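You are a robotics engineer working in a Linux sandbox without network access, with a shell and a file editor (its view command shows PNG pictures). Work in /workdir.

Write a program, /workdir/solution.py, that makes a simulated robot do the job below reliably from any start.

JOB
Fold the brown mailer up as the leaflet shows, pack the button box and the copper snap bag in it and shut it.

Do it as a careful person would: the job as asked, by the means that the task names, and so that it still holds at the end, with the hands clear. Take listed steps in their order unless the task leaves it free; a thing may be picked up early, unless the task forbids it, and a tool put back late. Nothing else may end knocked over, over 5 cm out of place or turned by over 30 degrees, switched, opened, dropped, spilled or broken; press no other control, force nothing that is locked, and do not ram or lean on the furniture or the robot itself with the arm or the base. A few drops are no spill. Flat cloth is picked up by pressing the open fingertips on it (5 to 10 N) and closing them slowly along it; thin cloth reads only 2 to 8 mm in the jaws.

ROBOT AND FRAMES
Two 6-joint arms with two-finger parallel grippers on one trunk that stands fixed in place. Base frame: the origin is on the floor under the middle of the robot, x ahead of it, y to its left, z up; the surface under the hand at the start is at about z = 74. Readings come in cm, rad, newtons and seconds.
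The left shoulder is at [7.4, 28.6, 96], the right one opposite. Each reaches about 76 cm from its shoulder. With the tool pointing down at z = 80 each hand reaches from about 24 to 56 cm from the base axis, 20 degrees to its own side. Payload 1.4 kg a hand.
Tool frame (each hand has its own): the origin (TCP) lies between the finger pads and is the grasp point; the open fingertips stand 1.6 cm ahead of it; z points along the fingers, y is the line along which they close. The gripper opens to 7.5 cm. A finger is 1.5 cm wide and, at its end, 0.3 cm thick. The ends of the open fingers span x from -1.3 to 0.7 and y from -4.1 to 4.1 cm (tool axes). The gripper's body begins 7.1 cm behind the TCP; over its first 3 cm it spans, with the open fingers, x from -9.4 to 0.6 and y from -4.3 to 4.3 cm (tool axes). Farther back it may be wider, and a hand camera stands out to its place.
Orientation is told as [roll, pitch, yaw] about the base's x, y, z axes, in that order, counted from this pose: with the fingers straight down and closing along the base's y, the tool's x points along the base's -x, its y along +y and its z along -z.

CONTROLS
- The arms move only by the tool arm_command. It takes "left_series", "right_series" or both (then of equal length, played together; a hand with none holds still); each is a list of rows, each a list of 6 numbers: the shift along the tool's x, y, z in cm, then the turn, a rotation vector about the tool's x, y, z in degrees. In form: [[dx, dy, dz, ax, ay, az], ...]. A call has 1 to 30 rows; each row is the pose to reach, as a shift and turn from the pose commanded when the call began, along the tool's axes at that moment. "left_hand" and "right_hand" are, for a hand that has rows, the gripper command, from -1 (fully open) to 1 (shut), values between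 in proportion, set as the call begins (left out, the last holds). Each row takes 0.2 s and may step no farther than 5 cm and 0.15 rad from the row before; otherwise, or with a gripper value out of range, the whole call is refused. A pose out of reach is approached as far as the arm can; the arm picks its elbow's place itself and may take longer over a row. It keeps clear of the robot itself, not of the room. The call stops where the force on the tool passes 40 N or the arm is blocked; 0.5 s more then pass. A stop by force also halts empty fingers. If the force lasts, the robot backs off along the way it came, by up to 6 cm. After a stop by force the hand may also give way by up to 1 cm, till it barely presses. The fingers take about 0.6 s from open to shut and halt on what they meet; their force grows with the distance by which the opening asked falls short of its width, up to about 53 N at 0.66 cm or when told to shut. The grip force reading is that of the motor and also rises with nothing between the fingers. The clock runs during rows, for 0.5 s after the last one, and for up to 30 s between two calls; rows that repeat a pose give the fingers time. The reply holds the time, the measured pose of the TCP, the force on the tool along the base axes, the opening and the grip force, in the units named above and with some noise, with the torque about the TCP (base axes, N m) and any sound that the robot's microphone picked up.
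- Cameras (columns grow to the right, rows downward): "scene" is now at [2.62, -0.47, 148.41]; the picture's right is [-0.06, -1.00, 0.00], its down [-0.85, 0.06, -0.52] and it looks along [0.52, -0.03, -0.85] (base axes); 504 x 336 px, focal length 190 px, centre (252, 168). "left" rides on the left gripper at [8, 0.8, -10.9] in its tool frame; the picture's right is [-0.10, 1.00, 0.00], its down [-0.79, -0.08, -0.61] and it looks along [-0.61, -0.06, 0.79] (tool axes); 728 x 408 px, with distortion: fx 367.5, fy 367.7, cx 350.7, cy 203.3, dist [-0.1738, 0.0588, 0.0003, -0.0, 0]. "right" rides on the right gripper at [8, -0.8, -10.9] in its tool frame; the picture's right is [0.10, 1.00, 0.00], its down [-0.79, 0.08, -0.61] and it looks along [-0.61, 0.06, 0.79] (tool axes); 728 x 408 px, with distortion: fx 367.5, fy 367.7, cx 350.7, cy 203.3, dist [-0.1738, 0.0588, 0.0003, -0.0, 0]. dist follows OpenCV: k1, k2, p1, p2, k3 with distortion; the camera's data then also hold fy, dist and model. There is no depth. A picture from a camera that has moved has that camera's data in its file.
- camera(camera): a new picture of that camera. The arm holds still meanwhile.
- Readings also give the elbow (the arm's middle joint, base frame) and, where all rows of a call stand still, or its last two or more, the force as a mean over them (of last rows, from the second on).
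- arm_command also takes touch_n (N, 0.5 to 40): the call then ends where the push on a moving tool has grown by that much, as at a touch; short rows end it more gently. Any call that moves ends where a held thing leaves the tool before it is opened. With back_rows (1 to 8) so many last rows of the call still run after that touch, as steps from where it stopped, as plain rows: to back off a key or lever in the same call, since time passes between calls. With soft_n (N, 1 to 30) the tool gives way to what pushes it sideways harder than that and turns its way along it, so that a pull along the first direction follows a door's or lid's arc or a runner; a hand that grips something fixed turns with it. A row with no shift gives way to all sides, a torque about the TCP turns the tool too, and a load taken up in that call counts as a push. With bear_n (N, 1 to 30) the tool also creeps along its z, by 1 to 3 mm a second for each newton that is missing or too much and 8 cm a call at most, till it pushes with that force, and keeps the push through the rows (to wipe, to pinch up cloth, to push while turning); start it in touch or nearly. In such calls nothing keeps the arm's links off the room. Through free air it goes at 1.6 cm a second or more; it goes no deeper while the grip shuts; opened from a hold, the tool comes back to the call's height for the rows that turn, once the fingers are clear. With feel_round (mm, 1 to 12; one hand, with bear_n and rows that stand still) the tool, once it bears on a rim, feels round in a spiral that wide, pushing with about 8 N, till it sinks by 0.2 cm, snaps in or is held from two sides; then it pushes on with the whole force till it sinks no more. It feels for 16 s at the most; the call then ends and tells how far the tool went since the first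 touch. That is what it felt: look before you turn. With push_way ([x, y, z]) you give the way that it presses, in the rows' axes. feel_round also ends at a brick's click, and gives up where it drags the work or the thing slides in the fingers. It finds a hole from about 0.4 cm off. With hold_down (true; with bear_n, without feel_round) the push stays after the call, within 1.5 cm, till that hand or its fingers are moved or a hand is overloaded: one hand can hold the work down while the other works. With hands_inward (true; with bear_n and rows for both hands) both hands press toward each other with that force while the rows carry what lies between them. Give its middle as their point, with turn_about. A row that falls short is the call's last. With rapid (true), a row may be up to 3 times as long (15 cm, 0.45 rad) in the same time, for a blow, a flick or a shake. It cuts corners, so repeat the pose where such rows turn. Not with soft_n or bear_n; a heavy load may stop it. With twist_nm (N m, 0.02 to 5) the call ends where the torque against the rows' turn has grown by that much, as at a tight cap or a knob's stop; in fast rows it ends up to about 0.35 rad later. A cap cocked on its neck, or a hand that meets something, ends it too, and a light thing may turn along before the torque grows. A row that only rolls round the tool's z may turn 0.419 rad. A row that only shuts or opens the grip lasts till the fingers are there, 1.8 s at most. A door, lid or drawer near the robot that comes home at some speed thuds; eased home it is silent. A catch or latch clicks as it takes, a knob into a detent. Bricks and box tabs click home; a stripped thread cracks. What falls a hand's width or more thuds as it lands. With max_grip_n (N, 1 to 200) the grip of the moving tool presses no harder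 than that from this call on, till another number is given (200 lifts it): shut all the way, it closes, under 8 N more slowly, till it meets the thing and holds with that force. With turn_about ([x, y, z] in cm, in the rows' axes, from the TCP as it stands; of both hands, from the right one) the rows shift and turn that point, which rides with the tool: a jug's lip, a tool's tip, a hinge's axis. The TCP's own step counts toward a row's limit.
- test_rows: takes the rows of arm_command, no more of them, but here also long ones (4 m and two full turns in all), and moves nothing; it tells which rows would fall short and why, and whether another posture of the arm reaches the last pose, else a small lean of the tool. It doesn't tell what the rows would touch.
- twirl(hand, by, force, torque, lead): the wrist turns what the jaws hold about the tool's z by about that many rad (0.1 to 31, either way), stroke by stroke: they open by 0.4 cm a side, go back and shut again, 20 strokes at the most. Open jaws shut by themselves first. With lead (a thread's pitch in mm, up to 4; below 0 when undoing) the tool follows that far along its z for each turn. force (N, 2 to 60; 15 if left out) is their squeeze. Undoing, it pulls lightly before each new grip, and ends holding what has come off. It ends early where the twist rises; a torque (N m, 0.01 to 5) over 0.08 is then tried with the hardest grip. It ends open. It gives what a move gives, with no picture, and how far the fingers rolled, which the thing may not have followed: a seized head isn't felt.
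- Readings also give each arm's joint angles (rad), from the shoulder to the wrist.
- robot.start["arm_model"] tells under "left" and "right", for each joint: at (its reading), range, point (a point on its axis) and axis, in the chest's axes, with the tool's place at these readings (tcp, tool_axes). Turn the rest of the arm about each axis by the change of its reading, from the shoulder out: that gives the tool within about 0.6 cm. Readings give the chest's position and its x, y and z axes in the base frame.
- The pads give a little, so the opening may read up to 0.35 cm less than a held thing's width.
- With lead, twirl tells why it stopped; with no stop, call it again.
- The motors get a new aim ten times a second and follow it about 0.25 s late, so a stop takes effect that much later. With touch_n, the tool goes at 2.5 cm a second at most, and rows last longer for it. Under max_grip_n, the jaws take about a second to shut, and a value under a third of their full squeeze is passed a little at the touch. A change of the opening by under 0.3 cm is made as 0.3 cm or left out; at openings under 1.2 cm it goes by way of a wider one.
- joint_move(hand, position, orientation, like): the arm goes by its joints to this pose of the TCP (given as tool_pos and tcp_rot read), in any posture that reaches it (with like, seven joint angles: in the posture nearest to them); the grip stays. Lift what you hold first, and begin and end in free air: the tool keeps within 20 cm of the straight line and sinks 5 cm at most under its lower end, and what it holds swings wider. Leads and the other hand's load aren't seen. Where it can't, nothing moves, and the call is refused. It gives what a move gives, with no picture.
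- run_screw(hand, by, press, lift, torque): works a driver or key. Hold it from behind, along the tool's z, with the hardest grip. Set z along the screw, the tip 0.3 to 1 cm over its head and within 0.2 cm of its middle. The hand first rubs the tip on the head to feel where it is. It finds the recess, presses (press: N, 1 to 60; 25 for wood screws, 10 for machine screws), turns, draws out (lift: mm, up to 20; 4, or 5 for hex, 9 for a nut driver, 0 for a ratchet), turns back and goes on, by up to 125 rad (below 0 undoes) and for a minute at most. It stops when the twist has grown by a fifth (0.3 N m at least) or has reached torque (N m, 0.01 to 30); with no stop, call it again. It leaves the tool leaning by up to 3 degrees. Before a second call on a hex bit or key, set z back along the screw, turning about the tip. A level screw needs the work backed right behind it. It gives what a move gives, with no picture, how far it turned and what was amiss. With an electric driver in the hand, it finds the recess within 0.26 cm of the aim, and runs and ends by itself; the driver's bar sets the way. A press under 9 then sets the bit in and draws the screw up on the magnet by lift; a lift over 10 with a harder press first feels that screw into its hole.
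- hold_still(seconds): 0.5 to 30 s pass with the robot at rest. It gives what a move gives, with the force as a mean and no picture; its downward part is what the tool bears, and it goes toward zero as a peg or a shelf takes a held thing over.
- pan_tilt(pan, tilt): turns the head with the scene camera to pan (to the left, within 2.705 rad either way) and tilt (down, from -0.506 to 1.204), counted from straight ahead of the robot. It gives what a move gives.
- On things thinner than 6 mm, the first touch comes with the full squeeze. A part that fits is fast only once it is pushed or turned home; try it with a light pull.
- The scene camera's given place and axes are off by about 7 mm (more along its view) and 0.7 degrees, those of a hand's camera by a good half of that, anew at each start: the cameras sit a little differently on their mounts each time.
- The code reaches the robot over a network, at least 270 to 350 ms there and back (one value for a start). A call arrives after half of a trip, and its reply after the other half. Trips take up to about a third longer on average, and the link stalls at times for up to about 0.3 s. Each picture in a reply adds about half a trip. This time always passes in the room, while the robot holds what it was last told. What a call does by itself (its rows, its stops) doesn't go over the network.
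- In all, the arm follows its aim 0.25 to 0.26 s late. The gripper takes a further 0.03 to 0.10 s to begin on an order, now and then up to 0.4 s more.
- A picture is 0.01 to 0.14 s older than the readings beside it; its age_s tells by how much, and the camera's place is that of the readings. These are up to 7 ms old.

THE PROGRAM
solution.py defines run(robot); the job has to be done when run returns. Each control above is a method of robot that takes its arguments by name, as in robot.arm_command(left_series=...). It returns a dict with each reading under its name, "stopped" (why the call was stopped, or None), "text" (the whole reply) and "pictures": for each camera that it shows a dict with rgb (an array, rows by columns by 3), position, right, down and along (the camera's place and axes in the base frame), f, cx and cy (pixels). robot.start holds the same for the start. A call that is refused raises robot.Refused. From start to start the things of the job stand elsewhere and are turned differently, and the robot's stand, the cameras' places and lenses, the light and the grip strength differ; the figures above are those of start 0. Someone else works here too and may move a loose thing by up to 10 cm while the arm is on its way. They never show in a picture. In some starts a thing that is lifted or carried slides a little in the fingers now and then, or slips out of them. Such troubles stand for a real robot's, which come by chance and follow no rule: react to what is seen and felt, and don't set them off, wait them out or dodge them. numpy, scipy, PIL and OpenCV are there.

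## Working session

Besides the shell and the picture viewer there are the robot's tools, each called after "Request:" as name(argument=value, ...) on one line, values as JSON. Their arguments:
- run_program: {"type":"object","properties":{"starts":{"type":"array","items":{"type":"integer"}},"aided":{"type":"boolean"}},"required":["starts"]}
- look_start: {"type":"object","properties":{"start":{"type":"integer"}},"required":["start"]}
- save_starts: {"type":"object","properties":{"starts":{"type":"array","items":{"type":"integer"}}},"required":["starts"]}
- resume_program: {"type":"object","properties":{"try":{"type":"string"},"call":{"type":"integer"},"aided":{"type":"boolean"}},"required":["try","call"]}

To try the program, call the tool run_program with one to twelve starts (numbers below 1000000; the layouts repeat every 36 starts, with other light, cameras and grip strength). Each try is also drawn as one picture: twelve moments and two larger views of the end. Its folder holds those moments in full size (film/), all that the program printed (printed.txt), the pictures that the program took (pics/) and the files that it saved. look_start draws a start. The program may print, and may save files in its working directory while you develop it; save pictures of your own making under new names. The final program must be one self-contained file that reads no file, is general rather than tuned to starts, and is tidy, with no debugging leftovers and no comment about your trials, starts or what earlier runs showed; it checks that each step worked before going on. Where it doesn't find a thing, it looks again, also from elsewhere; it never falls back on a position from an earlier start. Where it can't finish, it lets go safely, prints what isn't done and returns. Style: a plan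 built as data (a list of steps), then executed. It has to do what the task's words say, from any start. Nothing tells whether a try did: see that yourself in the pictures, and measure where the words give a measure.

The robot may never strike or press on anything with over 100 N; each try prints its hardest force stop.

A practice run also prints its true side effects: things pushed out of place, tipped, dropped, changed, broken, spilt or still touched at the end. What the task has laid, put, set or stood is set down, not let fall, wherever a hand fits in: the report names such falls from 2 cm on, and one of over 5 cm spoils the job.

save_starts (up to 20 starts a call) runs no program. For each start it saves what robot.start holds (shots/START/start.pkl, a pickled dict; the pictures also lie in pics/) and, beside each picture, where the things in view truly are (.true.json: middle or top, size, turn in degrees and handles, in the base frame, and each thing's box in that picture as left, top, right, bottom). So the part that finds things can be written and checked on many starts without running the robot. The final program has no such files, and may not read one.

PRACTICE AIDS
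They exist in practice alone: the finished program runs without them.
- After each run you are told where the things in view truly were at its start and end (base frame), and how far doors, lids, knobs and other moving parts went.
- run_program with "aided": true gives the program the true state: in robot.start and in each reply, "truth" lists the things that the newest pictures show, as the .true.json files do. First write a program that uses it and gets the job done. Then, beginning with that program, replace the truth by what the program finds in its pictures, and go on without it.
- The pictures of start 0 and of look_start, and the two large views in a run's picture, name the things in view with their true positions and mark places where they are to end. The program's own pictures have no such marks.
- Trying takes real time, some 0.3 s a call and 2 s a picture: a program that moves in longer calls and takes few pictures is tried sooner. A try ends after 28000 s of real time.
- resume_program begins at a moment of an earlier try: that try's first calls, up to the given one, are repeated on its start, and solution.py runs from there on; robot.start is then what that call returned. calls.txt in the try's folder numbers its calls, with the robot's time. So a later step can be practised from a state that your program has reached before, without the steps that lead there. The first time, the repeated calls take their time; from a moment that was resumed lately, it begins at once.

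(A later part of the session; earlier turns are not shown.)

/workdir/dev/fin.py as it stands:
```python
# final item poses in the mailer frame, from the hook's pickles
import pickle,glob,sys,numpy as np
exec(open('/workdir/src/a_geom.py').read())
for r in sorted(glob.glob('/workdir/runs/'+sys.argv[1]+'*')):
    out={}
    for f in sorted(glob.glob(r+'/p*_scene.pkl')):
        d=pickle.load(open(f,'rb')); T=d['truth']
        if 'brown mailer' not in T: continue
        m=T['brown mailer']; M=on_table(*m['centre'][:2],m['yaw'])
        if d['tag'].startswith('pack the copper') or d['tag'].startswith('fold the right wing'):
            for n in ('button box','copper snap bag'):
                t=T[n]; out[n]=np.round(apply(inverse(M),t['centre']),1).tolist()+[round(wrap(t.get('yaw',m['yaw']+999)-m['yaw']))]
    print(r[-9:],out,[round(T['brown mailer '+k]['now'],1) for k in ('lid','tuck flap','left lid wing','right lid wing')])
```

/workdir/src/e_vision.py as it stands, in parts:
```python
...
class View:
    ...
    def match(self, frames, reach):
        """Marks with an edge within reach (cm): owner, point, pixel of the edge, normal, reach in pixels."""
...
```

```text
truly, parts that move: brown mailer right lid wing turns from 90 (shut) to 0 (open) degrees: 0 at the start, -0.4 to 167.1 on the way, 97.8 at the end; brown mailer left inner wall turns from 90 (shut) to 0 (open) degrees: -0 at the start, -0 to 119.3 on the way, 88.8 at the end; brown mailer left wall top turns from 90 (shut) to 0 (open) degrees: -0 at the start, -0 to 99.6 on the way, 90.5 at the end; brown mailer right back ear turns from 90 (shut) to 0 (open) degrees: 0 at the start, -23.8 to 138.6 on the way, 89.4 at the end; brown mailer left outer wall turns from 90 (shut) to 0 (open) degrees: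 -0 at the start, -0 to 90.4 on the way, 89.5 at the end; brown mailer lid turns from 90 (shut) to 0 (open) degrees: -0 at the start, -9.9 to 91.5 on the way, 91.5 at the end; brown mailer left back ear turns from 90 (shut) to 0 (open) degrees: 0 at the start, -23.8 to 133.5 on the way, 89.4 at the end; brown mailer back wall turns from 90 (shut) to 0 (open) degrees: -0 at the start, -0 to 146.4 on the way, 91.2 at the end
[25] edge 24 far 69 mid 5 M 38.9,5.1,47.9 G -1.3,0.1,0.9
The mailer is folded, packed and shut.
last: [423] press lid home: 92 88 off -0.0,-0.1,0.1   t=1051

start 228: the program ran to its end; ended at 1039 s after 428 calls; force stops 0; side effects: none; picture: runs/108_start228/film.png
truly, at the start (base frame, cm): brown mailer middle [46.1, -0.3, 74.1], turned 101.0 degrees; button box middle [53.2, -28.8, 74.9], turned 8.0 degrees; brown mailer inside top [45.8, -0.4, 74.3], turned 101.0 degrees; copper snap bag middle [34.0, 31.4, 74.9], turned 3.0 degrees; knurled mast rod middle [31.5, -46.0, 81.0], turned -90.0 degrees; plain mast rod middle [31.5, -51.5, 81.0], turned -90.0 degrees; teal thread cone middle [41.5, -44.2, 79.6], turned 120.0 degrees; black thumb nut middle [31.5, -56.5, 76.1], turned -90.0 degrees; peg block middle [31.5, -51.0, 75.2], turned -90.0 degrees; orange thread cone middle [41.5, -53.5, 79.6], turned -20.0 degrees; brown mailer right back ear middle [36.1, 8.6, 74.1], turned to 0.0 degrees (shut 90.0, open 0.0); brown mailer right lid wing middle [28.3, 6.2, 74.1], turned to 0.0 degrees (shut 90.0, open 0.0); brown mailer right inner wall middle [42.5, 17.9, 74.1], turned to -0.0 degrees (shut 90.0, open 0.0); brown mailer right wall top middle [43.1, 14.7, 74.1], turned to -0.0 degrees (shut 90.0,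 open 0.0); brown mailer right outer wall middle [43.8, 11.3, 74.1], turned to -0.0 degrees (shut 90.0, open 0.0); brown mailer back wall middle [38.1, -1.9, 74.1], turned to -0.0 degrees (shut 90.0, open 0.0)
truly, at the end (base frame, cm): brown mailer middle [42.6, 2.5, 74.1], turned -93.0 degrees; brown mailer left wall top middle [43.1, 11.0, 80.2], turned to 91.6 degrees (shut 90.0, open 0.0); brown mailer left front ear middle [40.2, 11.1, 77.1], turned to 89.4 degrees (shut 90.0, open 0.0); brown mailer left outer wall middle [43.1, 11.3, 77.2], turned to 89.5 degrees (shut 90.0, open 0.0); brown mailer left lid wing middle [43.2, 10.0, 77.8], turned to 94.9 degrees (shut 90.0, open 0.0); brown mailer left inner wall middle [43.1, 10.6, 77.3], turned to 87.8 degrees (shut 90.0, open 0.0); brown mailer right wall top middle [42.1, -6.0, 80.3], turned to 89.3 degrees (shut 90.0, open 0.0); brown mailer right front ear middle [39.1, -5.9, 77.1], turned to 89.4 degrees (shut 90.0, open 0.0); brown mailer right outer wall middle [42.0, -6.4, 77.2], turned to 89.5 degrees (shut 90.0, open 0.0); brown mailer front wall middle [37.4, 2.8, 77.2], turned to 89.2 degrees (shut 90.0, open 0.0); brown mailer tuck flap middle [37.7, 2.8, 77.1], turned to 88.1 degrees (shut 90.0, open 0.0); brown mailer right inner wall middle [42.1, -5.7, 77.3], turned to 90.0 degrees (shut 90.0, open 0.0); brown mailer right lid wing middle [42.3, -4.8, 77.8], turned to 100.5 degrees (shut 90.0, open 0.0); brown mailer lid middle [42.6, 2.5, 80.0], turned to 91.5 degrees (shut 90.0, open 0.0); brown mailer back wall middle [47.6, 2.2, 77.2], turned to 91.2 degrees (shut 90.0, open 0.0); knurled mast rod middle [31.5, -46.0, 81.0], turned -90.0 degrees
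truly, parts that move: brown mailer right back ear turns from 90 (shut) to 0 (open) degrees: 0 at the start, -22.3 to 141.3 on the way, 89.4 at the end; brown mailer right lid wing turns from 90 (shut) to 0 (open) degrees: 0 at the start, -2 to 171.4 on the way, 100.5 at the end; brown mailer right inner wall turns from 90 (shut) to 0 (open) degrees: -0 at the start, -0 to 119.7 on the way, 90 at the end; brown mailer right wall top turns from 90 (shut) to 0 (open) degrees: -0 at the start, -0 to 99.5 on the way, 89.3 at the end; brown mailer right outer wall turns from 90 (shut) to 0 (open) degrees: -0 at the start, -0 to 90.4 on the way, 89.5 at the end; brown mailer back wall turns from 90 (shut) to 0 (open) degrees: -0 at the start, -0 to 145.9 on the way, 91.2 at the end; brown mailer left lid wing turns from 90 (shut) to 0 (open) degrees: 0 at the start, -2.7 to 162.5 on the way, 94.9 at the end; brown mailer left back ear turns from 90 (shut) to 0 (open) degrees: 0 at the start, -22.3 to 132.5 on the way, 89.4 at the end
[25] edge 24 far 69 mid 5 M 45.7,0.2,101.9 G -0.4,0.5,0.9
The mailer is folded, packed and shut.
last: [428] press lid home: 92 88 off -0.1,-0.2,-0.9 {'tu': -10}  t=1039

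start 229: the program ran to its end; ended at 1030 s after 427 calls; force stops 3, the hardest at 40 N; side effects: none; picture: runs/108_start229/film.png
truly, at the start (base frame, cm): brown mailer middle [32.0, -20.1, 74.1], turned -135.0 degrees; button box middle [31.6, -45.7, 74.9], turned -24.0 degrees; brown mailer inside top [32.3, -20.3, 74.3], turned -135.0 degrees; copper snap bag middle [50.5, 19.8, 74.9], turned -4.0 degrees; brown mailer right back ear middle [30.1, -33.3, 74.1], turned to 0.0 degrees (shut 90.0, open 0.0); brown mailer back wall middle [37.8, -25.9, 74.1], turned to -0.0 degrees (shut 90.0, open 0.0); brown mailer right lid wing middle [36.4, -38.6, 74.1], turned to 0.0 degrees (shut 90.0, open 0.0); brown mailer right outer wall middle [23.6, -28.4, 74.1], turned to -0.0 degrees (shut 90.0, open 0.0); brown mailer lid middle [43.5, -31.6, 74.1], turned to -0.0 degrees (shut 90.0, open 0.0); brown mailer right wall top middle [21.2, -30.8, 74.1], turned to -0.0 degrees (shut 90.0, open 0.0); brown mailer right inner wall middle [18.8, -33.1, 74.1], turned to -0.0 degrees (shut 90.0, open 0.0); brown mailer right front ear middle [18.7, -21.9, 74.1], turned to -0.0 degrees (shut 90.0, open 0.0); brown mailer tuck flap middle [48.8, -37.1, 74.1], turned to -0.0 degrees (shut 90.0, open 0.0); brown mailer left back ear middle [45.4, -18.2, 74.1], turned to 0.0 degrees (shut 90.0, open 0.0); brown mailer front wall middle [26.3, -14.2, 74.1], turned to 0.0 degrees (shut 90.0, open 0.0); brown mailer left lid wing middle [50.5, -24.6, 74.1], turned to 0.0 degrees (shut 90.0, open 0.0)
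truly, at the end (base frame, cm): brown mailer middle [43.6, 0.7, 74.1], turned -90.0 degrees; brown mailer right wall top middle [43.6, -7.8, 80.3], turned to 86.1 degrees (shut 90.0, open 0.0); brown mailer left wall top middle [43.6, 9.2, 80.3], turned to 86.6 degrees (shut 90.0, open 0.0); brown mailer right front ear middle [40.6, -7.8, 77.1], turned to 89.4 degrees (shut 90.0, open 0.0); brown mailer left front ear middle [40.7, 9.2, 77.1], turned to 89.4 degrees (shut 90.0, open 0.0); brown mailer right outer wall middle [43.6, -8.2, 77.2], turned to 89.6 degrees (shut 90.0, open 0.0); brown mailer right inner wall middle [43.6, -7.5, 77.3], turned to 93.2 degrees (shut 90.0, open 0.0); brown mailer right lid wing middle [43.7, -6.7, 77.9], turned to 96.9 degrees (shut 90.0, open 0.0); brown mailer left outer wall middle [43.6, 9.5, 77.2], turned to 89.5 degrees (shut 90.0, open 0.0); brown mailer left inner wall middle [43.6, 8.8, 77.3], turned to 92.7 degrees (shut 90.0, open 0.0); brown mailer left lid wing middle [43.8, 8.2, 77.9], turned to 94.3 degrees (shut 90.0, open 0.0); brown mailer front wall middle [38.4, 0.7, 77.2], turned to 89.3 degrees (shut 90.0, open 0.0); brown mailer tuck flap middle [38.7, 0.7, 77.2], turned to 88.6 degrees (shut 90.0, open 0.0); brown mailer lid middle [43.7, 0.7, 80.1], turned to 90.9 degrees (shut 90.0, open 0.0); brown mailer back wall middle [48.7, 0.7, 77.2], turned to 90.8 degrees (shut 90.0, open 0.0); mailer leaflet middle [74.1, -5.0, 87.3], turned -90.0 degrees
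truly, parts that move: brown mailer right back ear turns from 90 (shut) to 0 (open) degrees: 0 at the start, -23.9 to 141.5 on the way, 89.4 at the end; brown mailer back wall turns from 90 (shut) to 0 (open) degrees: -0 at the start, -0.1 to 146.4 on the way, 90.8 at the end; brown mailer right lid wing turns from 90 (shut) to 0 (open) degrees: 0 at the start, -2.9 to 166.5 on the way, 96.9 at the end; brown mailer right outer wall turns from 90 (shut) to 0 (open) degrees: -0 at the start, -0 to 90.4 on the way, 89.6 at the end; brown mailer lid turns from 90 (shut) to 0 (open) degrees: -0 at the start, -10.7 to 91.4 on the way, 90.9 at the end; brown mailer right wall top turns from 90 (shut) to 0 (open) degrees: -0 at the start, -0 to 99.4 on the way, 86.1 at the end; brown mailer right inner wall turns from 90 (shut) to 0 (open) degrees: -0 at the start, -0 to 119.2 on the way, 93.2 at the end; brown mailer right front ear turns from 90 (shut) to 0 (open) degrees: -0 at the start, -28.8 to 144.8 on the way, 89.4 at the end
[25] edge 20 far 64 mid 0 M 31.6,-20.4,-136.0 G -0.4,-0.3,-1.0
The mailer is folded, packed and shut.
last: [427] press lid home: 91 89 off -0.1,-0.4,0.1 {'Lwi': 6}  t=1030

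start 230: the program ran to its end; ended at 982 s after 411 calls; force stops 0; side effects: none; picture: runs/108_start230/film.png
truly, at the start (base frame, cm): brown mailer middle [46.1, -5.0, 74.1], turned -36.0 degrees; button box middle [50.7, -30.1, 74.9], turned -41.0 degrees; brown mailer inside top [46.3, -4.7, 74.3], turned -36.0 degrees; copper snap bag middle [38.3, 37.2, 74.9], turned -134.0 degrees; brown mailer left inner wall middle [31.0, 5.8, 74.1], turned to -0.0 degrees (shut 90.0, open 0.0); brown mailer left wall top middle [33.7, 3.9, 74.1], turned to -0.0 degrees (shut 90.0, open 0.0); brown mailer left outer wall middle [36.4, 1.9, 74.1], turned to -0.0 degrees (shut 90.0, open 0.0); brown mailer left back ear middle [42.1, 7.8, 74.1], turned to 0.0 degrees (shut 90.0, open 0.0); knurled mast rod middle [36.5, -56.0, 81.0], turned -90.0 degrees; plain mast rod middle [36.5, -61.5, 81.0], turned -90.0 degrees; brown mailer left front ear middle [32.7, -5.3, 74.1], turned to -0.0 degrees (shut 90.0, open 0.0); brown mailer left lid wing middle [47.5, 14.0, 74.1], turned to 0.0 degrees (shut 90.0, open 0.0); teal thread cone middle [46.5, -54.2, 79.6], turned 120.0 degrees; brown mailer back wall middle [50.9, 1.7, 74.1], turned to -0.0 degrees (shut 90.0, open 0.0); peg block middle [36.5, -61.0, 75.2], turned -90.0 degrees; brown mailer lid middle [55.6, 8.2, 74.1], turned to -0.0 degrees (shut 90.0, open 0.0)
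truly, at the end (base frame, cm): brown mailer middle [42.7, -0.5, 74.1], turned -93.0 degrees; brown mailer right wall top middle [42.3, -9.1, 80.3], turned to 89.4 degrees (shut 90.0, open 0.0); brown mailer right front ear middle [39.4, -8.9, 77.1], turned to 89.4 degrees (shut 90.0, open 0.0); brown mailer right outer wall middle [42.3, -9.4, 77.2], turned to 89.5 degrees (shut 90.0, open 0.0); brown mailer left wall top middle [43.2, 8.0, 80.2], turned to 91.6 degrees (shut 90.0, open 0.0); brown mailer left front ear middle [40.2, 8.1, 77.1], turned to 89.4 degrees (shut 90.0, open 0.0); brown mailer right inner wall middle [42.3, -8.7, 77.3], turned to 89.9 degrees (shut 90.0, open 0.0); brown mailer right lid wing middle [42.5, -8.0, 77.8], turned to 96.7 degrees (shut 90.0, open 0.0); brown mailer left outer wall middle [43.2, 8.3, 77.2], turned to 89.5 degrees (shut 90.0, open 0.0); brown mailer left inner wall middle [43.1, 7.6, 77.3], turned to 87.7 degrees (shut 90.0, open 0.0); brown mailer left lid wing middle [43.2, 6.8, 77.8], turned to 98.5 degrees (shut 90.0, open 0.0); brown mailer front wall middle [37.6, -0.3, 77.2], turned to 89.2 degrees (shut 90.0, open 0.0); brown mailer tuck flap middle [37.9, -0.3, 77.1], turned to 88.1 degrees (shut 90.0, open 0.0); brown mailer lid middle [42.8, -0.5, 80.0], turned to 91.5 degrees (shut 90.0, open 0.0); brown mailer back wall middle [47.8, -0.8, 77.2], turned to 91.2 degrees (shut 90.0, open 0.0); teal thread cone middle [46.5, -54.2, 79.6], turned 120.0 degrees
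truly, parts that move: brown mailer left inner wall turns from 90 (shut) to 0 (open) degrees: -0 at the start, -0 to 119.3 on the way, 87.7 at the end; brown mailer left wall top turns from 90 (shut) to 0 (open) degrees: -0 at the start, -0 to 99.7 on the way, 91.6 at the end; brown mailer left outer wall turns from 90 (shut) to 0 (open) degrees: -0 at the start, -0 to 90.4 on the way, 89.5 at the end; brown mailer left back ear turns from 90 (shut) to 0 (open) degrees: 0 at the start, -23.9 to 137.8 on the way, 89.4 at the end; brown mailer left front ear turns from 90 (shut) to 0 (open) degrees: -0 at the start, -28.6 to 143.9 on the way, 89.4 at the end; brown mailer left lid wing turns from 90 (shut) to 0 (open) degrees: 0 at the start, -2.4 to 167.7 on the way, 98.5 at the end; brown mailer back wall turns from 90 (shut) to 0 (open) degrees: -0 at the start, -0 to 146.4 on the way, 91.2 at the end; brown mailer lid turns from 90 (shut) to 0 (open) degrees: -0 at the start, -9.4 to 91.5 on the way, 91.5 at the end
[25] edge 29 far 73 mid 0 M 46.0,-5.5,-35.8 G -0.1,-0.5,0.2
The mailer is folded, packed and shut.
last: [411] press lid home: 92 88 off 0.0,-0.0,-0.1 {'tu': -12}  t=982

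start 231: the program ran to its end; ended at 1011 s after 428 calls; force stops 0; side effects: none; picture: runs/108_start231/film.png
truly, at the start (base frame, cm): brown mailer middle [44.5, -4.6, 74.1], turned -127.0 degrees; button box middle [55.4, -28.9, 74.9], turned -160.0 degrees; brown mailer inside top [44.8, -4.8, 74.3], turned -127.0 degrees; copper snap bag middle [55.5, 40.5, 74.9], turned 127.0 degrees; brown mailer right front ear middle [31.6, -8.4, 74.1], turned to -0.0 degrees (shut 90.0, open 0.0); brown mailer right wall top middle [35.3, -16.8, 74.1], turned to -0.0 degrees (shut 90.0, open 0.0); brown mailer right outer wall middle [37.3, -14.1, 74.1], turned to -0.0 degrees (shut 90.0, open 0.0); brown mailer right inner wall middle [33.3, -19.5, 74.1], turned to -0.0 degrees (shut 90.0, open 0.0); brown mailer front wall middle [37.9, 0.3, 74.1], turned to 0.0 degrees (shut 90.0, open 0.0); brown mailer right back ear middle [44.5, -18.0, 74.1], turned to 0.0 degrees (shut 90.0, open 0.0); brown mailer back wall middle [51.1, -9.5, 74.1], turned to -0.0 degrees (shut 90.0, open 0.0); brown mailer left front ear middle [44.4, 8.8, 74.1], turned to -0.0 degrees (shut 90.0, open 0.0); brown mailer right lid wing middle [51.5, -22.3, 74.1], turned to 0.0 degrees (shut 90.0, open 0.0); brown mailer lid middle [57.5, -14.3, 74.1], turned to -0.0 degrees (shut 90.0, open 0.0); brown mailer left outer wall middle [51.6, 5.0, 74.1], turned to -0.0 degrees (shut 90.0, open 0.0); brown mailer left back ear middle [57.4, -0.8, 74.1], turned to 0.0 degrees (shut 90.0, open 0.0)
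truly, at the end (base frame, cm): brown mailer middle [43.7, -0.2, 74.1], turned -90.0 degrees; brown mailer right wall top middle [43.7, -8.7, 80.3], turned to 89.6 degrees (shut 90.0, open 0.0); brown mailer right front ear middle [40.7, -8.7, 77.1], turned to 89.4 degrees (shut 90.0, open 0.0); brown mailer left wall top middle [43.8, 8.3, 80.2], turned to 93.4 degrees (shut 90.0, open 0.0); brown mailer left front ear middle [40.9, 8.3, 77.1], turned to 89.4 degrees (shut 90.0, open 0.0); brown mailer right outer wall middle [43.6, -9.1, 77.2], turned to 89.5 degrees (shut 90.0, open 0.0); brown mailer right inner wall middle [43.7, -8.4, 77.3], turned to 89.7 degrees (shut 90.0, open 0.0); brown mailer right lid wing middle [43.8, -7.8, 77.8], turned to 93.5 degrees (shut 90.0, open 0.0); brown mailer left outer wall middle [43.8, 8.6, 77.2], turned to 89.6 degrees (shut 90.0, open 0.0); brown mailer left inner wall middle [43.8, 7.9, 77.2], turned to 86.0 degrees (shut 90.0, open 0.0); brown mailer left lid wing middle [43.9, 7.1, 77.8], turned to 100.3 degrees (shut 90.0, open 0.0); brown mailer front wall middle [38.5, -0.2, 77.2], turned to 89.2 degrees (shut 90.0, open 0.0); brown mailer tuck flap middle [38.8, -0.2, 77.1], turned to 88.1 degrees (shut 90.0, open 0.0); brown mailer lid middle [43.8, -0.2, 80.0], turned to 91.5 degrees (shut 90.0, open 0.0); brown mailer back wall middle [48.8, -0.3, 77.2], turned to 91.2 degrees (shut 90.0, open 0.0); knurled mast rod middle [36.5, -51.0, 81.0], turned -90.0 degrees
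truly, parts that move: brown mailer right front ear turns from 90 (shut) to 0 (open) degrees: -0 at the start, -26.2 to 143.8 on the way, 89.4 at the end; brown mailer right wall top turns from 90 (shut) to 0 (open) degrees: -0 at the start, -0 to 98.8 on the way, 89.6 at the end; brown mailer right outer wall turns from 90 (shut) to 0 (open) degrees: -0 at the start, -0 to 90.4 on the way, 89.5 at the end; brown mailer right inner wall turns from 90 (shut) to 0 (open) degrees: -0 at the start, -0 to 119.3 on the way, 89.7 at the end; brown mailer front wall turns from 90 (shut) to 0 (open) degrees: 0 at the start, 0 to 148.1 on the way, 89.2 at the end; brown mailer right back ear turns from 90 (shut) to 0 (open) degrees: 0 at the start, -23 to 137.9 on the way, 89.4 at the end; brown mailer back wall turns from 90 (shut) to 0 (open) degrees: -0 at the start, -0.1 to 146.4 on the way, 91.2 at the end; brown mailer left front ear turns from 90 (shut) to 0 (open) degrees: -0 at the start, -26.2 to 146.1 on the way, 89.4 at the end
[25] edge 29 far 73 mid 0 M 43.9,-4.8,-126.9 G -0.6,-0.2,0.1
The mailer is folded, packed and shut.
last: [428] press lid home: 92 88 off 0.2,0.1,-0.8 {'tu': -13}  t=1011

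start 232: the program ran to its end; ended at 1123 s after 481 calls; force stops 0; side effects: none; picture: runs/108_start232/film.png
truly, at the start (base frame, cm): brown mailer middle [47.3, -5.1, 74.1], turned 88.0 degrees; button box middle [42.5, -48.0, 74.9], turned 4.0 degrees; brown mailer inside top [46.9, -5.0, 74.3], turned 88.0 degrees; copper snap bag middle [29.1, 17.0, 74.9], turned 180.0 degrees; brown mailer left lid wing middle [30.8, -14.5, 74.1], turned to 0.0 degrees (shut 90.0, open 0.0); brown mailer left back ear middle [38.9, -15.5, 74.1], turned to 0.0 degrees (shut 90.0, open 0.0); brown mailer left inner wall middle [46.7, -23.6, 74.1], turned to -0.0 degrees (shut 90.0, open 0.0); brown mailer left wall top middle [46.8, -20.3, 74.1], turned to -0.0 degrees (shut 90.0, open 0.0); brown mailer left outer wall middle [47.0, -17.0, 74.1], turned to -0.0 degrees (shut 90.0, open 0.0); brown mailer lid middle [31.1, -4.5, 74.1], turned to -0.0 degrees (shut 90.0, open 0.0); brown mailer back wall middle [39.1, -4.8, 74.1], turned to -0.0 degrees (shut 90.0, open 0.0); brown mailer tuck flap middle [23.4, -4.3, 74.1], turned to -0.0 degrees (shut 90.0, open 0.0); brown mailer left front ear middle [55.0, -16.1, 74.1], turned to -0.0 degrees (shut 90.0, open 0.0); brown mailer right lid wing middle [31.4, 5.4, 74.1], turned to 0.0 degrees (shut 90.0, open 0.0); brown mailer front wall middle [55.5, -5.3, 74.1], turned to 0.0 degrees (shut 90.0, open 0.0); brown mailer right back ear middle [39.6, 5.9, 74.1], turned to 0.0 degrees (shut 90.0, open 0.0)
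truly, at the end (base frame, cm): brown mailer middle [45.7, -0.3, 74.1], turned -95.0 degrees; brown mailer right wall top middle [44.9, -8.8, 80.3], turned to 87.4 degrees (shut 90.0, open 0.0); brown mailer right front ear middle [42.0, -8.5, 77.1], turned to 89.4 degrees (shut 90.0, open 0.0); brown mailer left front ear middle [43.6, 8.4, 77.1], turned to 89.4 degrees (shut 90.0, open 0.0); brown mailer right outer wall middle [44.9, -9.1, 77.2], turned to 89.5 degrees (shut 90.0, open 0.0); brown mailer left wall top middle [46.5, 8.2, 80.2], turned to 93.4 degrees (shut 90.0, open 0.0); brown mailer right inner wall middle [45.0, -8.4, 77.3], turned to 92.0 degrees (shut 90.0, open 0.0); brown mailer right lid wing middle [45.2, -7.7, 77.8], turned to 97.4 degrees (shut 90.0, open 0.0); brown mailer left outer wall middle [46.6, 8.5, 77.2], turned to 89.6 degrees (shut 90.0, open 0.0); brown mailer left inner wall middle [46.5, 7.8, 77.2], turned to 85.9 degrees (shut 90.0, open 0.0); brown mailer left lid wing middle [46.6, 7.1, 77.8], turned to 96.6 degrees (shut 90.0, open 0.0); brown mailer front wall middle [40.6, 0.2, 77.2], turned to 89.2 degrees (shut 90.0, open 0.0); brown mailer tuck flap middle [40.9, 0.1, 77.1], turned to 88.1 degrees (shut 90.0, open 0.0); brown mailer lid middle [45.8, -0.3, 80.0], turned to 91.5 degrees (shut 90.0, open 0.0); brown mailer back wall middle [50.8, -0.8, 77.2], turned to 91.2 degrees (shut 90.0, open 0.0); mailer leaflet middle [71.0, -9.3, 87.3], turned -87.0 degrees
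truly, parts that move: brown mailer left lid wing turns from 90 (shut) to 0 (open) degrees: 0 at the start, -1.9 to 164.6 on the way, 96.6 at the end; brown mailer left back ear turns from 90 (shut) to 0 (open) degrees: 0 at the start, -23.9 to 137.4 on the way, 89.4 at the end; brown mailer left inner wall turns from 90 (shut) to 0 (open) degrees: -0 at the start, -0 to 109.7 on the way, 85.9 at the end; brown mailer left wall top turns from 90 (shut) to 0 (open) degrees: -0 at the start, -0 to 99.7 on the way, 93.4 at the end; brown mailer left outer wall turns from 90 (shut) to 0 (open) degrees: -0 at the start, -0 to 90.4 on the way, 89.6 at the end; brown mailer lid turns from 90 (shut) to 0 (open) degrees: -0 at the start, -9.2 to 91.5 on the way, 91.5 at the end; brown mailer back wall turns from 90 (shut) to 0 (open) degrees: -0 at the start, -0 to 146.4 on the way, 91.2 at the end; brown mailer tuck flap turns from 90 (shut) to 0 (open) degrees: -0 at the start, -0 to 116 on the way, 88.1 at the end
[25] edge 21 far 62 mid 0 M 47.0,-4.8,88.0 G -0.3,0.3,-0.0
The mailer is folded, packed and shut.
last: [481] press lid home: 92 88 off 0.0,-0.1,-0.2 {'tu': -10}  t=1123

start 233: the program ran to its end; ended at 1040 s after 423 calls; force stops 0; side effects: none; picture: runs/108_start233/film.png
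truly, at the start (base frame, cm): brown mailer middle [46.8, -6.1, 74.1], turned -4.0 degrees; button box middle [37.2, -24.9, 74.9], turned -89.0 degrees; brown mailer inside top [46.8, -5.7, 74.3], turned -4.0 degrees; copper snap bag middle [39.3, 34.9, 74.9], turned -146.0 degrees; brown mailer left front ear middle [35.5, -13.5, 74.1], turned to -0.0 degrees (shut 90.0, open 0.0); brown mailer left outer wall middle [34.9, -5.3, 74.1], turned to -0.0 degrees (shut 90.0, open 0.0); brown mailer front wall middle [46.2, -14.3, 74.1], turned to 0.0 degrees (shut 90.0, open 0.0); brown mailer left wall top middle [31.5, -5.1, 74.1], turned to -0.0 degrees (shut 90.0, open 0.0); brown mailer left inner wall middle [28.2, -4.9, 74.1], turned to -0.0 degrees (shut 90.0, open 0.0); brown mailer left back ear middle [36.6, 2.6, 74.1], turned to 0.0 degrees (shut 90.0, open 0.0); brown mailer right front ear middle [56.9, -14.9, 74.1], turned to -0.0 degrees (shut 90.0, open 0.0); brown mailer left lid wing middle [37.9, 10.7, 74.1], turned to 0.0 degrees (shut 90.0, open 0.0); brown mailer back wall middle [47.3, 2.1, 74.1], turned to -0.0 degrees (shut 90.0, open 0.0); brown mailer right outer wall middle [58.6, -6.9, 74.1], turned to -0.0 degrees (shut 90.0, open 0.0); brown mailer right wall top middle [62.0, -7.1, 74.1], turned to -0.0 degrees (shut 90.0, open 0.0); brown mailer lid middle [47.8, 10.1, 74.1], turned to -0.0 degrees (shut 90.0, open 0.0)
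truly, at the end (base frame, cm): brown mailer middle [42.8, -1.7, 74.1], turned -91.0 degrees; brown mailer right wall top middle [42.6, -10.2, 80.2], turned to 91.1 degrees (shut 90.0, open 0.0); brown mailer right front ear middle [39.7, -10.1, 77.1], turned to 89.4 degrees (shut 90.0, open 0.0); brown mailer left wall top middle [43.0, 6.8, 80.2], turned to 92.6 degrees (shut 90.0, open 0.0); brown mailer right outer wall middle [42.6, -10.5, 77.2], turned to 89.5 degrees (shut 90.0, open 0.0); brown mailer left front ear middle [40.0, 6.9, 77.1], turned to 89.4 degrees (shut 90.0, open 0.0); brown mailer right inner wall middle [42.6, -9.8, 77.3], turned to 88.2 degrees (shut 90.0, open 0.0); brown mailer right lid wing middle [42.8, -9.2, 77.8], turned to 94.9 degrees (shut 90.0, open 0.0); brown mailer left outer wall middle [43.0, 7.2, 77.2], turned to 89.6 degrees (shut 90.0, open 0.0); brown mailer left inner wall middle [43.0, 6.5, 77.3], turned to 86.8 degrees (shut 90.0, open 0.0); brown mailer left lid wing middle [43.1, 5.7, 77.8], turned to 98.5 degrees (shut 90.0, open 0.0); brown mailer front wall middle [37.6, -1.6, 77.2], turned to 89.2 degrees (shut 90.0, open 0.0); brown mailer tuck flap middle [37.9, -1.6, 77.1], turned to 88.1 degrees (shut 90.0, open 0.0); brown mailer lid middle [42.8, -1.7, 80.0], turned to 91.5 degrees (shut 90.0, open 0.0); brown mailer back wall middle [47.9, -1.8, 77.2], turned to 91.2 degrees (shut 90.0, open 0.0); knurled mast rod middle [31.5, -56.0, 81.0], turned -90.0 degrees
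truly, parts that move: brown mailer left front ear turns from 90 (shut) to 0 (open) degrees: -0 at the start, -34.2 to 144 on the way, 89.4 at the end; brown mailer left outer wall turns from 90 (shut) to 0 (open) degrees: -0 at the start, -0 to 90.4 on the way, 89.6 at the end; brown mailer front wall turns from 90 (shut) to 0 (open) degrees: 0 at the start, 0 to 150.7 on the way, 89.2 at the end; brown mailer left wall top turns from 90 (shut) to 0 (open) degrees: -0 at the start, -0 to 99.7 on the way, 92.6 at the end; brown mailer left inner wall turns from 90 (shut) to 0 (open) degrees: -0 at the start, -0 to 117 on the way, 86.8 at the end; brown mailer left back ear turns from 90 (shut) to 0 (open) degrees: 0 at the start, -24.9 to 138.3 on the way, 89.4 at the end; brown mailer right front ear turns from 90 (shut) to 0 (open) degrees: -0 at the start, -34.2 to 145.4 on the way, 89.4 at the end; brown mailer left lid wing turns from 90 (shut) to 0 (open) degrees: 0 at the start, -2 to 168.3 on the way, 98.5 at the end
[25] edge 23 far 70 mid 0 M 46.5,-5.8,-3.3 G -0.3,0.3,0.7
The mailer is folded, packed and shut.
last: [423] press lid home: 92 88 off -0.2,-0.0,-0.3 {'tu': -11}  t=1040

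start 234: the program ran to its end; ended at 1015 s after 424 calls; force stops 1, the hardest at 40 N; side effects: none; picture: runs/108_start234/film.png
truly, at the start (base frame, cm): brown mailer middle [39.7, 2.0, 74.1], turned -77.0 degrees; button box middle [44.3, -26.6, 74.9], turned 164.0 degrees; brown mailer inside top [40.1, 2.1, 74.3], turned -77.0 degrees; copper snap bag middle [31.0, 39.5, 74.9], turned -73.0 degrees; brown mailer left wall top middle [36.2, 16.9, 74.1], turned to -0.0 degrees (shut 90.0, open 0.0); brown mailer right front ear middle [34.3, -10.3, 74.1], turned to -0.0 degrees (shut 90.0, open 0.0); brown mailer left inner wall middle [35.4, 20.1, 74.1], turned to -0.0 degrees (shut 90.0, open 0.0); brown mailer left outer wall middle [37.0, 13.6, 74.1], turned to -0.0 degrees (shut 90.0, open 0.0); brown mailer front wall middle [31.7, 0.1, 74.1], turned to 0.0 degrees (shut 90.0, open 0.0); brown mailer left front ear middle [29.4, 10.6, 74.1], turned to -0.0 degrees (shut 90.0, open 0.0); brown mailer left back ear middle [45.1, 14.3, 74.1], turned to 0.0 degrees (shut 90.0, open 0.0); brown mailer right outer wall middle [42.4, -9.6, 74.1], turned to -0.0 degrees (shut 90.0, open 0.0); brown mailer right wall top middle [43.2, -12.9, 74.1], turned to -0.0 degrees (shut 90.0, open 0.0); brown mailer right inner wall middle [43.9, -16.1, 74.1], turned to -0.0 degrees (shut 90.0, open 0.0); brown mailer right back ear middle [50.0, -6.7, 74.1], turned to 0.0 degrees (shut 90.0, open 0.0); brown mailer left lid wing middle [53.2, 15.3, 74.1], turned to 0.0 degrees (shut 90.0, open 0.0)
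truly, at the end (base frame, cm): brown mailer middle [42.6, -3.6, 74.1], turned -91.0 degrees; brown mailer right wall top middle [42.4, -12.1, 80.3], turned to 88.1 degrees (shut 90.0, open 0.0); brown mailer right front ear middle [39.5, -12.1, 77.1], turned to 89.4 degrees (shut 90.0, open 0.0); brown mailer right outer wall middle [42.4, -12.5, 77.2], turned to 89.5 degrees (shut 90.0, open 0.0); brown mailer right inner wall middle [42.4, -11.8, 77.3], turned to 91.2 degrees (shut 90.0, open 0.0); brown mailer right lid wing middle [42.6, -11.2, 77.8], turned to 93.8 degrees (shut 90.0, open 0.0); brown mailer left wall top middle [42.7, 4.9, 80.2], turned to 90.5 degrees (shut 90.0, open 0.0); brown mailer front wall middle [37.4, -3.5, 77.2], turned to 89.2 degrees (shut 90.0, open 0.0); brown mailer left front ear middle [39.8, 4.9, 77.1], turned to 89.4 degrees (shut 90.0, open 0.0); brown mailer tuck flap middle [37.7, -3.5, 77.1], turned to 88.1 degrees (shut 90.0, open 0.0); brown mailer lid middle [42.6, -3.6, 80.0], turned to 91.5 degrees (shut 90.0, open 0.0); brown mailer left outer wall middle [42.7, 5.2, 77.2], turned to 89.5 degrees (shut 90.0, open 0.0); brown mailer left inner wall middle [42.7, 4.5, 77.3], turned to 88.8 degrees (shut 90.0, open 0.0); brown mailer left lid wing middle [42.8, 3.8, 77.8], turned to 98.2 degrees (shut 90.0, open 0.0); brown mailer back wall middle [47.7, -3.7, 77.2], turned to 91.2 degrees (shut 90.0, open 0.0); teal thread cone middle [41.1, -44.0, 79.6], turned 127.0 degrees
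truly, parts that move: brown mailer left wall top turns from 90 (shut) to 0 (open) degrees: -0 at the start, -0 to 99.6 on the way, 90.5 at the end; brown mailer right front ear turns from 90 (shut) to 0 (open) degrees: -0 at the start, -29.5 to 144 on the way, 89.4 at the end; brown mailer left inner wall turns from 90 (shut) to 0 (open) degrees: -0 at the start, -0 to 119.5 on the way, 88.8 at the end; brown mailer left outer wall turns from 90 (shut) to 0 (open) degrees: -0 at the start, -0 to 90.4 on the way, 89.5 at the end; brown mailer front wall turns from 90 (shut) to 0 (open) degrees: 0 at the start, 0 to 149 on the way, 89.2 at the end; brown mailer left front ear turns from 90 (shut) to 0 (open) degrees: -0 at the start, -29.5 to 146.7 on the way, 89.4 at the end; brown mailer left back ear turns from 90 (shut) to 0 (open) degrees: 0 at the start, -23.9 to 140.2 on the way, 89.4 at the end; brown mailer right outer wall turns from 90 (shut) to 0 (open) degrees: -0 at the start, -0 to 90.4 on the way, 89.5 at the end
[25] edge 21 far 70 mid -5 M 39.6,1.9,-76.7 G -0.1,-0.1,0.3
The mailer is folded, packed and shut.
last: [424] press lid home: 92 88 off 0.1,0.0,0.1 {'tu': 32}  t=1015

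start 235: the program ran to its end; ended at 1050 s after 427 calls; force stops 0; side effects: none; picture: runs/108_start235/film.png
truly, at the start (base frame, cm): brown mailer middle [40.4, 11.5, 74.1], turned 138.0 degrees; button box middle [49.1, -15.8, 74.9], turned -52.0 degrees; brown mailer inside top [40.1, 11.2, 74.3], turned 138.0 degrees; copper snap bag middle [24.9, 51.3, 74.9], turned -169.0 degrees; knurled mast rod middle [26.5, -46.0, 81.0], turned -90.0 degrees; teal thread cone middle [36.5, -44.2, 79.6], turned 120.0 degrees; plain mast rod middle [26.5, -51.5, 81.0], turned -90.0 degrees; orange thread cone middle [36.5, -53.5, 79.6], turned -20.0 degrees; purple thread cone middle [46.0, -44.2, 79.6], turned 50.0 degrees; peg block middle [26.5, -51.0, 75.2], turned -90.0 degrees; black thumb nut middle [26.5, -56.5, 76.1], turned -90.0 degrees; yellow thread cone middle [46.0, -53.5, 79.6], turned -90.0 degrees; brown mailer right inner wall middle [26.6, 24.0, 74.1], turned to -0.0 degrees (shut 90.0, open 0.0); brown mailer right front ear middle [37.8, 24.7, 74.1], turned to -0.0 degrees (shut 90.0, open 0.0); brown mailer right wall top middle [29.1, 21.8, 74.1], turned to -0.0 degrees (shut 90.0, open 0.0); brown mailer right outer wall middle [31.6, 19.5, 74.1], turned to -0.0 degrees (shut 90.0, open 0.0)
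truly, at the end (base frame, cm): brown mailer middle [42.2, 2.1, 74.1], turned -92.0 degrees; brown mailer left wall top middle [42.4, 10.7, 80.3], turned to 90.0 degrees (shut 90.0, open 0.0); brown mailer left front ear middle [39.5, 10.8, 77.1], turned to 89.4 degrees (shut 90.0, open 0.0); brown mailer left outer wall middle [42.4, 11.0, 77.2], turned to 89.5 degrees (shut 90.0, open 0.0); brown mailer left inner wall middle [42.4, 10.3, 77.3], turned to 89.4 degrees (shut 90.0, open 0.0); brown mailer left lid wing middle [42.5, 9.6, 77.8], turned to 95.8 degrees (shut 90.0, open 0.0); brown mailer right wall top middle [41.9, -6.4, 80.3], turned to 89.8 degrees (shut 90.0, open 0.0); brown mailer right front ear middle [38.9, -6.3, 77.1], turned to 89.4 degrees (shut 90.0, open 0.0); brown mailer right outer wall middle [41.9, -6.7, 77.2], turned to 89.5 degrees (shut 90.0, open 0.0); brown mailer right inner wall middle [41.9, -6.0, 77.3], turned to 89.5 degrees (shut 90.0, open 0.0); brown mailer right lid wing middle [42.0, -5.3, 77.8], turned to 95.6 degrees (shut 90.0, open 0.0); brown mailer front wall middle [37.0, 2.3, 77.2], turned to 89.2 degrees (shut 90.0, open 0.0); brown mailer tuck flap middle [37.3, 2.3, 77.1], turned to 88.1 degrees (shut 90.0, open 0.0); brown mailer lid middle [42.2, 2.1, 80.0], turned to 91.5 degrees (shut 90.0, open 0.0); brown mailer back wall middle [47.2, 2.0, 77.2], turned to 91.2 degrees (shut 90.0, open 0.0); teal thread cone middle [36.5, -44.2, 79.6], turned 120.0 degrees
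truly, parts that move: brown mailer right inner wall turns from 90 (shut) to 0 (open) degrees: -0 at the start, -0 to 119.3 on the way, 89.5 at the end; brown mailer right front ear turns from 90 (shut) to 0 (open) degrees: -0 at the start, -28.8 to 145.5 on the way, 89.4 at the end; brown mailer right wall top turns from 90 (shut) to 0 (open) degrees: -0 at the start, -0 to 99.6 on the way, 89.8 at the end; brown mailer right outer wall turns from 90 (shut) to 0 (open) degrees: -0 at the start, -0 to 90.4 on the way, 89.5 at the end; brown mailer tuck flap turns from 90 (shut) to 0 (open) degrees: -0 at the start, -0 to 126.8 on the way, 88.1 at the end; brown mailer left lid wing turns from 90 (shut) to 0 (open) degrees: 0 at the start, -2.1 to 164.1 on the way, 95.8 at the end; brown mailer lid turns from 90 (shut) to 0 (open) degrees: -0 at the start, -11.3 to 91.5 on the way, 91.5 at the end; brown mailer right back ear turns from 90 (shut) to 0 (open) degrees: 0 at the start, -23.9 to 140.9 on the way, 89.4 at the end
[25] edge 21 far 63 mid 5 M 40.7,11.9,138.1 G 0.3,0.4,0.1
The mailer is folded, packed and shut.
last: [427] press lid home: 92 88 off -0.0,-0.1,0.3 {'tu': -6}  t=1050

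start 236: the program ran to its end; ended at 1050 s after 426 calls; force stops 0; side effects: none; picture: runs/108_start236/film.png
truly, at the start (base frame, cm): brown mailer middle [39.9, 10.8, 74.1], turned -115.0 degrees; button box middle [56.3, -13.6, 74.9], turned 53.0 degrees; brown mailer inside top [40.2, 10.6, 74.3], turned -115.0 degrees; copper snap bag middle [55.4, 37.3, 74.9], turned -118.0 degrees; knurled mast rod middle [36.5, -46.0, 81.0], turned -90.0 degrees; plain mast rod middle [36.5, -51.5, 81.0], turned -90.0 degrees; teal thread cone middle [46.5, -44.2, 79.6], turned 120.0 degrees; peg block middle [36.5, -51.0, 75.2], turned -90.0 degrees; black thumb nut middle [36.5, -56.5, 76.1], turned -90.0 degrees; orange thread cone middle [46.5, -53.5, 79.6], turned -20.0 degrees; purple thread cone middle [56.0, -44.2, 79.6], turned 50.0 degrees; yellow thread cone middle [56.0, -53.5, 79.6], turned -90.0 degrees; brown mailer right inner wall middle [31.9, -6.0, 74.1], turned to -0.0 degrees (shut 90.0, open 0.0); brown mailer left front ear middle [37.2, 24.0, 74.1], turned to -0.0 degrees (shut 90.0, open 0.0); brown mailer left inner wall middle [47.8, 27.6, 74.1], turned to -0.0 degrees (shut 90.0, open 0.0); bar rest middle [39.5, -78.0, 74.6], turned -90.0 degrees
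truly, at the end (base frame, cm): brown mailer middle [42.9, 2.3, 74.1], turned -90.0 degrees; brown mailer left wall top middle [42.9, 10.8, 80.3], turned to 84.1 degrees (shut 90.0, open 0.0); brown mailer left front ear middle [40.0, 10.8, 77.1], turned to 89.4 degrees (shut 90.0, open 0.0); brown mailer left outer wall middle [42.9, 11.1, 77.2], turned to 89.6 degrees (shut 90.0, open 0.0); brown mailer left inner wall middle [42.9, 10.4, 77.4], turned to 95.2 degrees (shut 90.0, open 0.0); brown mailer left lid wing middle [43.1, 9.6, 77.8], turned to 99.1 degrees (shut 90.0, open 0.0); brown mailer right wall top middle [42.9, -6.2, 80.3], turned to 86.4 degrees (shut 90.0, open 0.0); brown mailer right front ear middle [40.0, -6.2, 77.1], turned to 89.4 degrees (shut 90.0, open 0.0); brown mailer right outer wall middle [42.9, -6.6, 77.2], turned to 89.6 degrees (shut 90.0, open 0.0); brown mailer right inner wall middle [42.9, -5.8, 77.3], turned to 92.9 degrees (shut 90.0, open 0.0); brown mailer right lid wing middle [43.1, -5.1, 77.8], turned to 97.7 degrees (shut 90.0, open 0.0); brown mailer front wall middle [37.7, 2.3, 77.2], turned to 89.2 degrees (shut 90.0, open 0.0); brown mailer tuck flap middle [38.0, 2.3, 77.1], turned to 88.1 degrees (shut 90.0, open 0.0); brown mailer lid middle [43.0, 2.3, 80.0], turned to 91.5 degrees (shut 90.0, open 0.0); brown mailer back wall middle [48.0, 2.3, 77.2], turned to 91.2 degrees (shut 90.0, open 0.0); knurled mast rod middle [36.5, -46.0, 81.0], turned -90.0 degrees
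truly, parts that move: brown mailer right inner wall turns from 90 (shut) to 0 (open) degrees: -0 at the start, -0 to 119.1 on the way, 92.9 at the end; brown mailer left front ear turns from 90 (shut) to 0 (open) degrees: -0 at the start, -29.2 to 144.8 on the way, 89.4 at the end; brown mailer left inner wall turns from 90 (shut) to 0 (open) degrees: -0 at the start, -0.1 to 119.2 on the way, 95.2 at the end; brown mailer left wall top turns from 90 (shut) to 0 (open) degrees: -0 at the start, -0.1 to 99.7 on the way, 84.1 at the end; brown mailer left outer wall turns from 90 (shut) to 0 (open) degrees: -0 at the start, -0 to 90.4 on the way, 89.6 at the end; brown mailer front wall turns from 90 (shut) to 0 (open) degrees: 0 at the start, 0 to 148.9 on the way, 89.2 at the end; brown mailer right wall top turns from 90 (shut) to 0 (open) degrees: -0 at the start, -0 to 99.4 on the way, 86.4 at the end; brown mailer right outer wall turns from 90 (shut) to 0 (open) degrees: -0 at the start, -0 to 90.4 on the way, 89.6 at the end
[25] edge 29 far 70 mid 5 M 40.0,11.0,-115.2 G 0.1,0.2,-0.2
The mailer is folded, packed and shut.
last: [426] press lid home: 92 88 off -0.0,0.3,0.3 {'tu': -14, 'Lto': 5, 'Lin': -6}  t=1050
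```

```bash
cd /workdir; cat > dev/sum.py <<'E'
import glob,re,sys,collections
for f in sorted(glob.glob(f'/workdir/runs/{sys.argv[1]}_*/steps.txt')):
    L=[re.match(r'\[(\d+)\] ([^:]*): ([-\d ]*)(.*)',l).groups() for l in open(f)]
    c=collections.Counter(l[1] for l in L)
    print(f[23:26],'ears',*[l[2].strip() for l in L if 'ear' in l[1]],'wings',*[l[2].strip() for l in L if 'wing' in l[1]],'|',*[f'{k}x{n};' for k,n in c.items() if n>1+(k[:4] in('lift','turn'))],*[f'[{l[0]}]'+re.sub(r'off \S+|\{.*\}','',l[3]).strip() for l in L if re.sub(r'off \S+|\{.*\}','',l[3]).strip()])
E
python3 dev/sum.py 108; grep -h "force" runs/108_start2{29,34}/log.txt | cut -c1-200; grep -n -i "cone" runs/108_start234/log.txt | cut -c1-200; python3 dev/fin.py 108_start229
```

```text
219 ears 84 82 85 83 wings 99 100 | move copper snap bag ox2; [46]the copper snap bag is not in the jaws
225 ears 85 74 77 85 85 wings 97 93 | turn box to face robotx3; fold left back ear inx2;
227 ears 84 78 86 81 wings 98 91 |
228 ears 84 77 86 83 wings 101 95 | lay blank sidewaysx2;
229 ears 85 79 84 83 wings 97 98 | turn box to face robotx3;
230 ears 84 80 85 80 wings 97 99 |
231 ears 85 78 84 80 wings 94 100 | lift front wallx3;
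232 ears 85 80 85 78 wings 98 97 | lay blank sidewaysx2; turn box to face robotx3; fold left wall upx2;
233 ears 84 81 85 79 wings 95 99 |
234 ears 86 82 84 80 wings 94 98 | lay copper snap bag rex2; [308]the copper snap bag is not in the jaws
235 ears 85 80 85 82 wings 96 96 |
236 ears 84 78 85 82 wings 98 99 |
407 989 r10 2.3,-3.4,6.8 e0.3,0.5,0.5 g3.9 F3 | fr=89 ba=90 li=90 tu=90 Lto=89 Rto=88 Rin=91 M=43.2,0.4,-92.0 box=43.8,-2.5,75.2,0.0 bag=42.5,4.2,75.1,-82.0 stopped in row 10 (right hand): the force o
409 993 hold_still | ba=90 tu=88 Lto=88 Lin=92 Lwi=96 Rto=87 Rin=92 M=43.4,0.2,-92.0 box=44.0,-2.5,75.2,-1.0 bag=42.7,5.2,75.1,-82.0 stopped (right hand): the force on the tool passed its limit
421 1018 hold_still | ba=91 tu=89 Lto=87 Lin=93 Lwi=94 Rto=86 Rin=93 M=43.5,0.1,-91.0 stopped (right hand): the force on the tool passed its limit
60 129 r9 -3.3,-8.1,0.3 e-0.3,-0.5,0.2 g7.0 F2 | M=38.1,-10.3,-2.0 stopped in row 3 (right hand): the force on the tool passed 
_start229 {'button box': [2.6, 0.6, 1.2, 92], 'copper snap bag': [-3.3, -1.5, 1.5, -81]} [90.9, 88.6, 94.3, 96.9]
```

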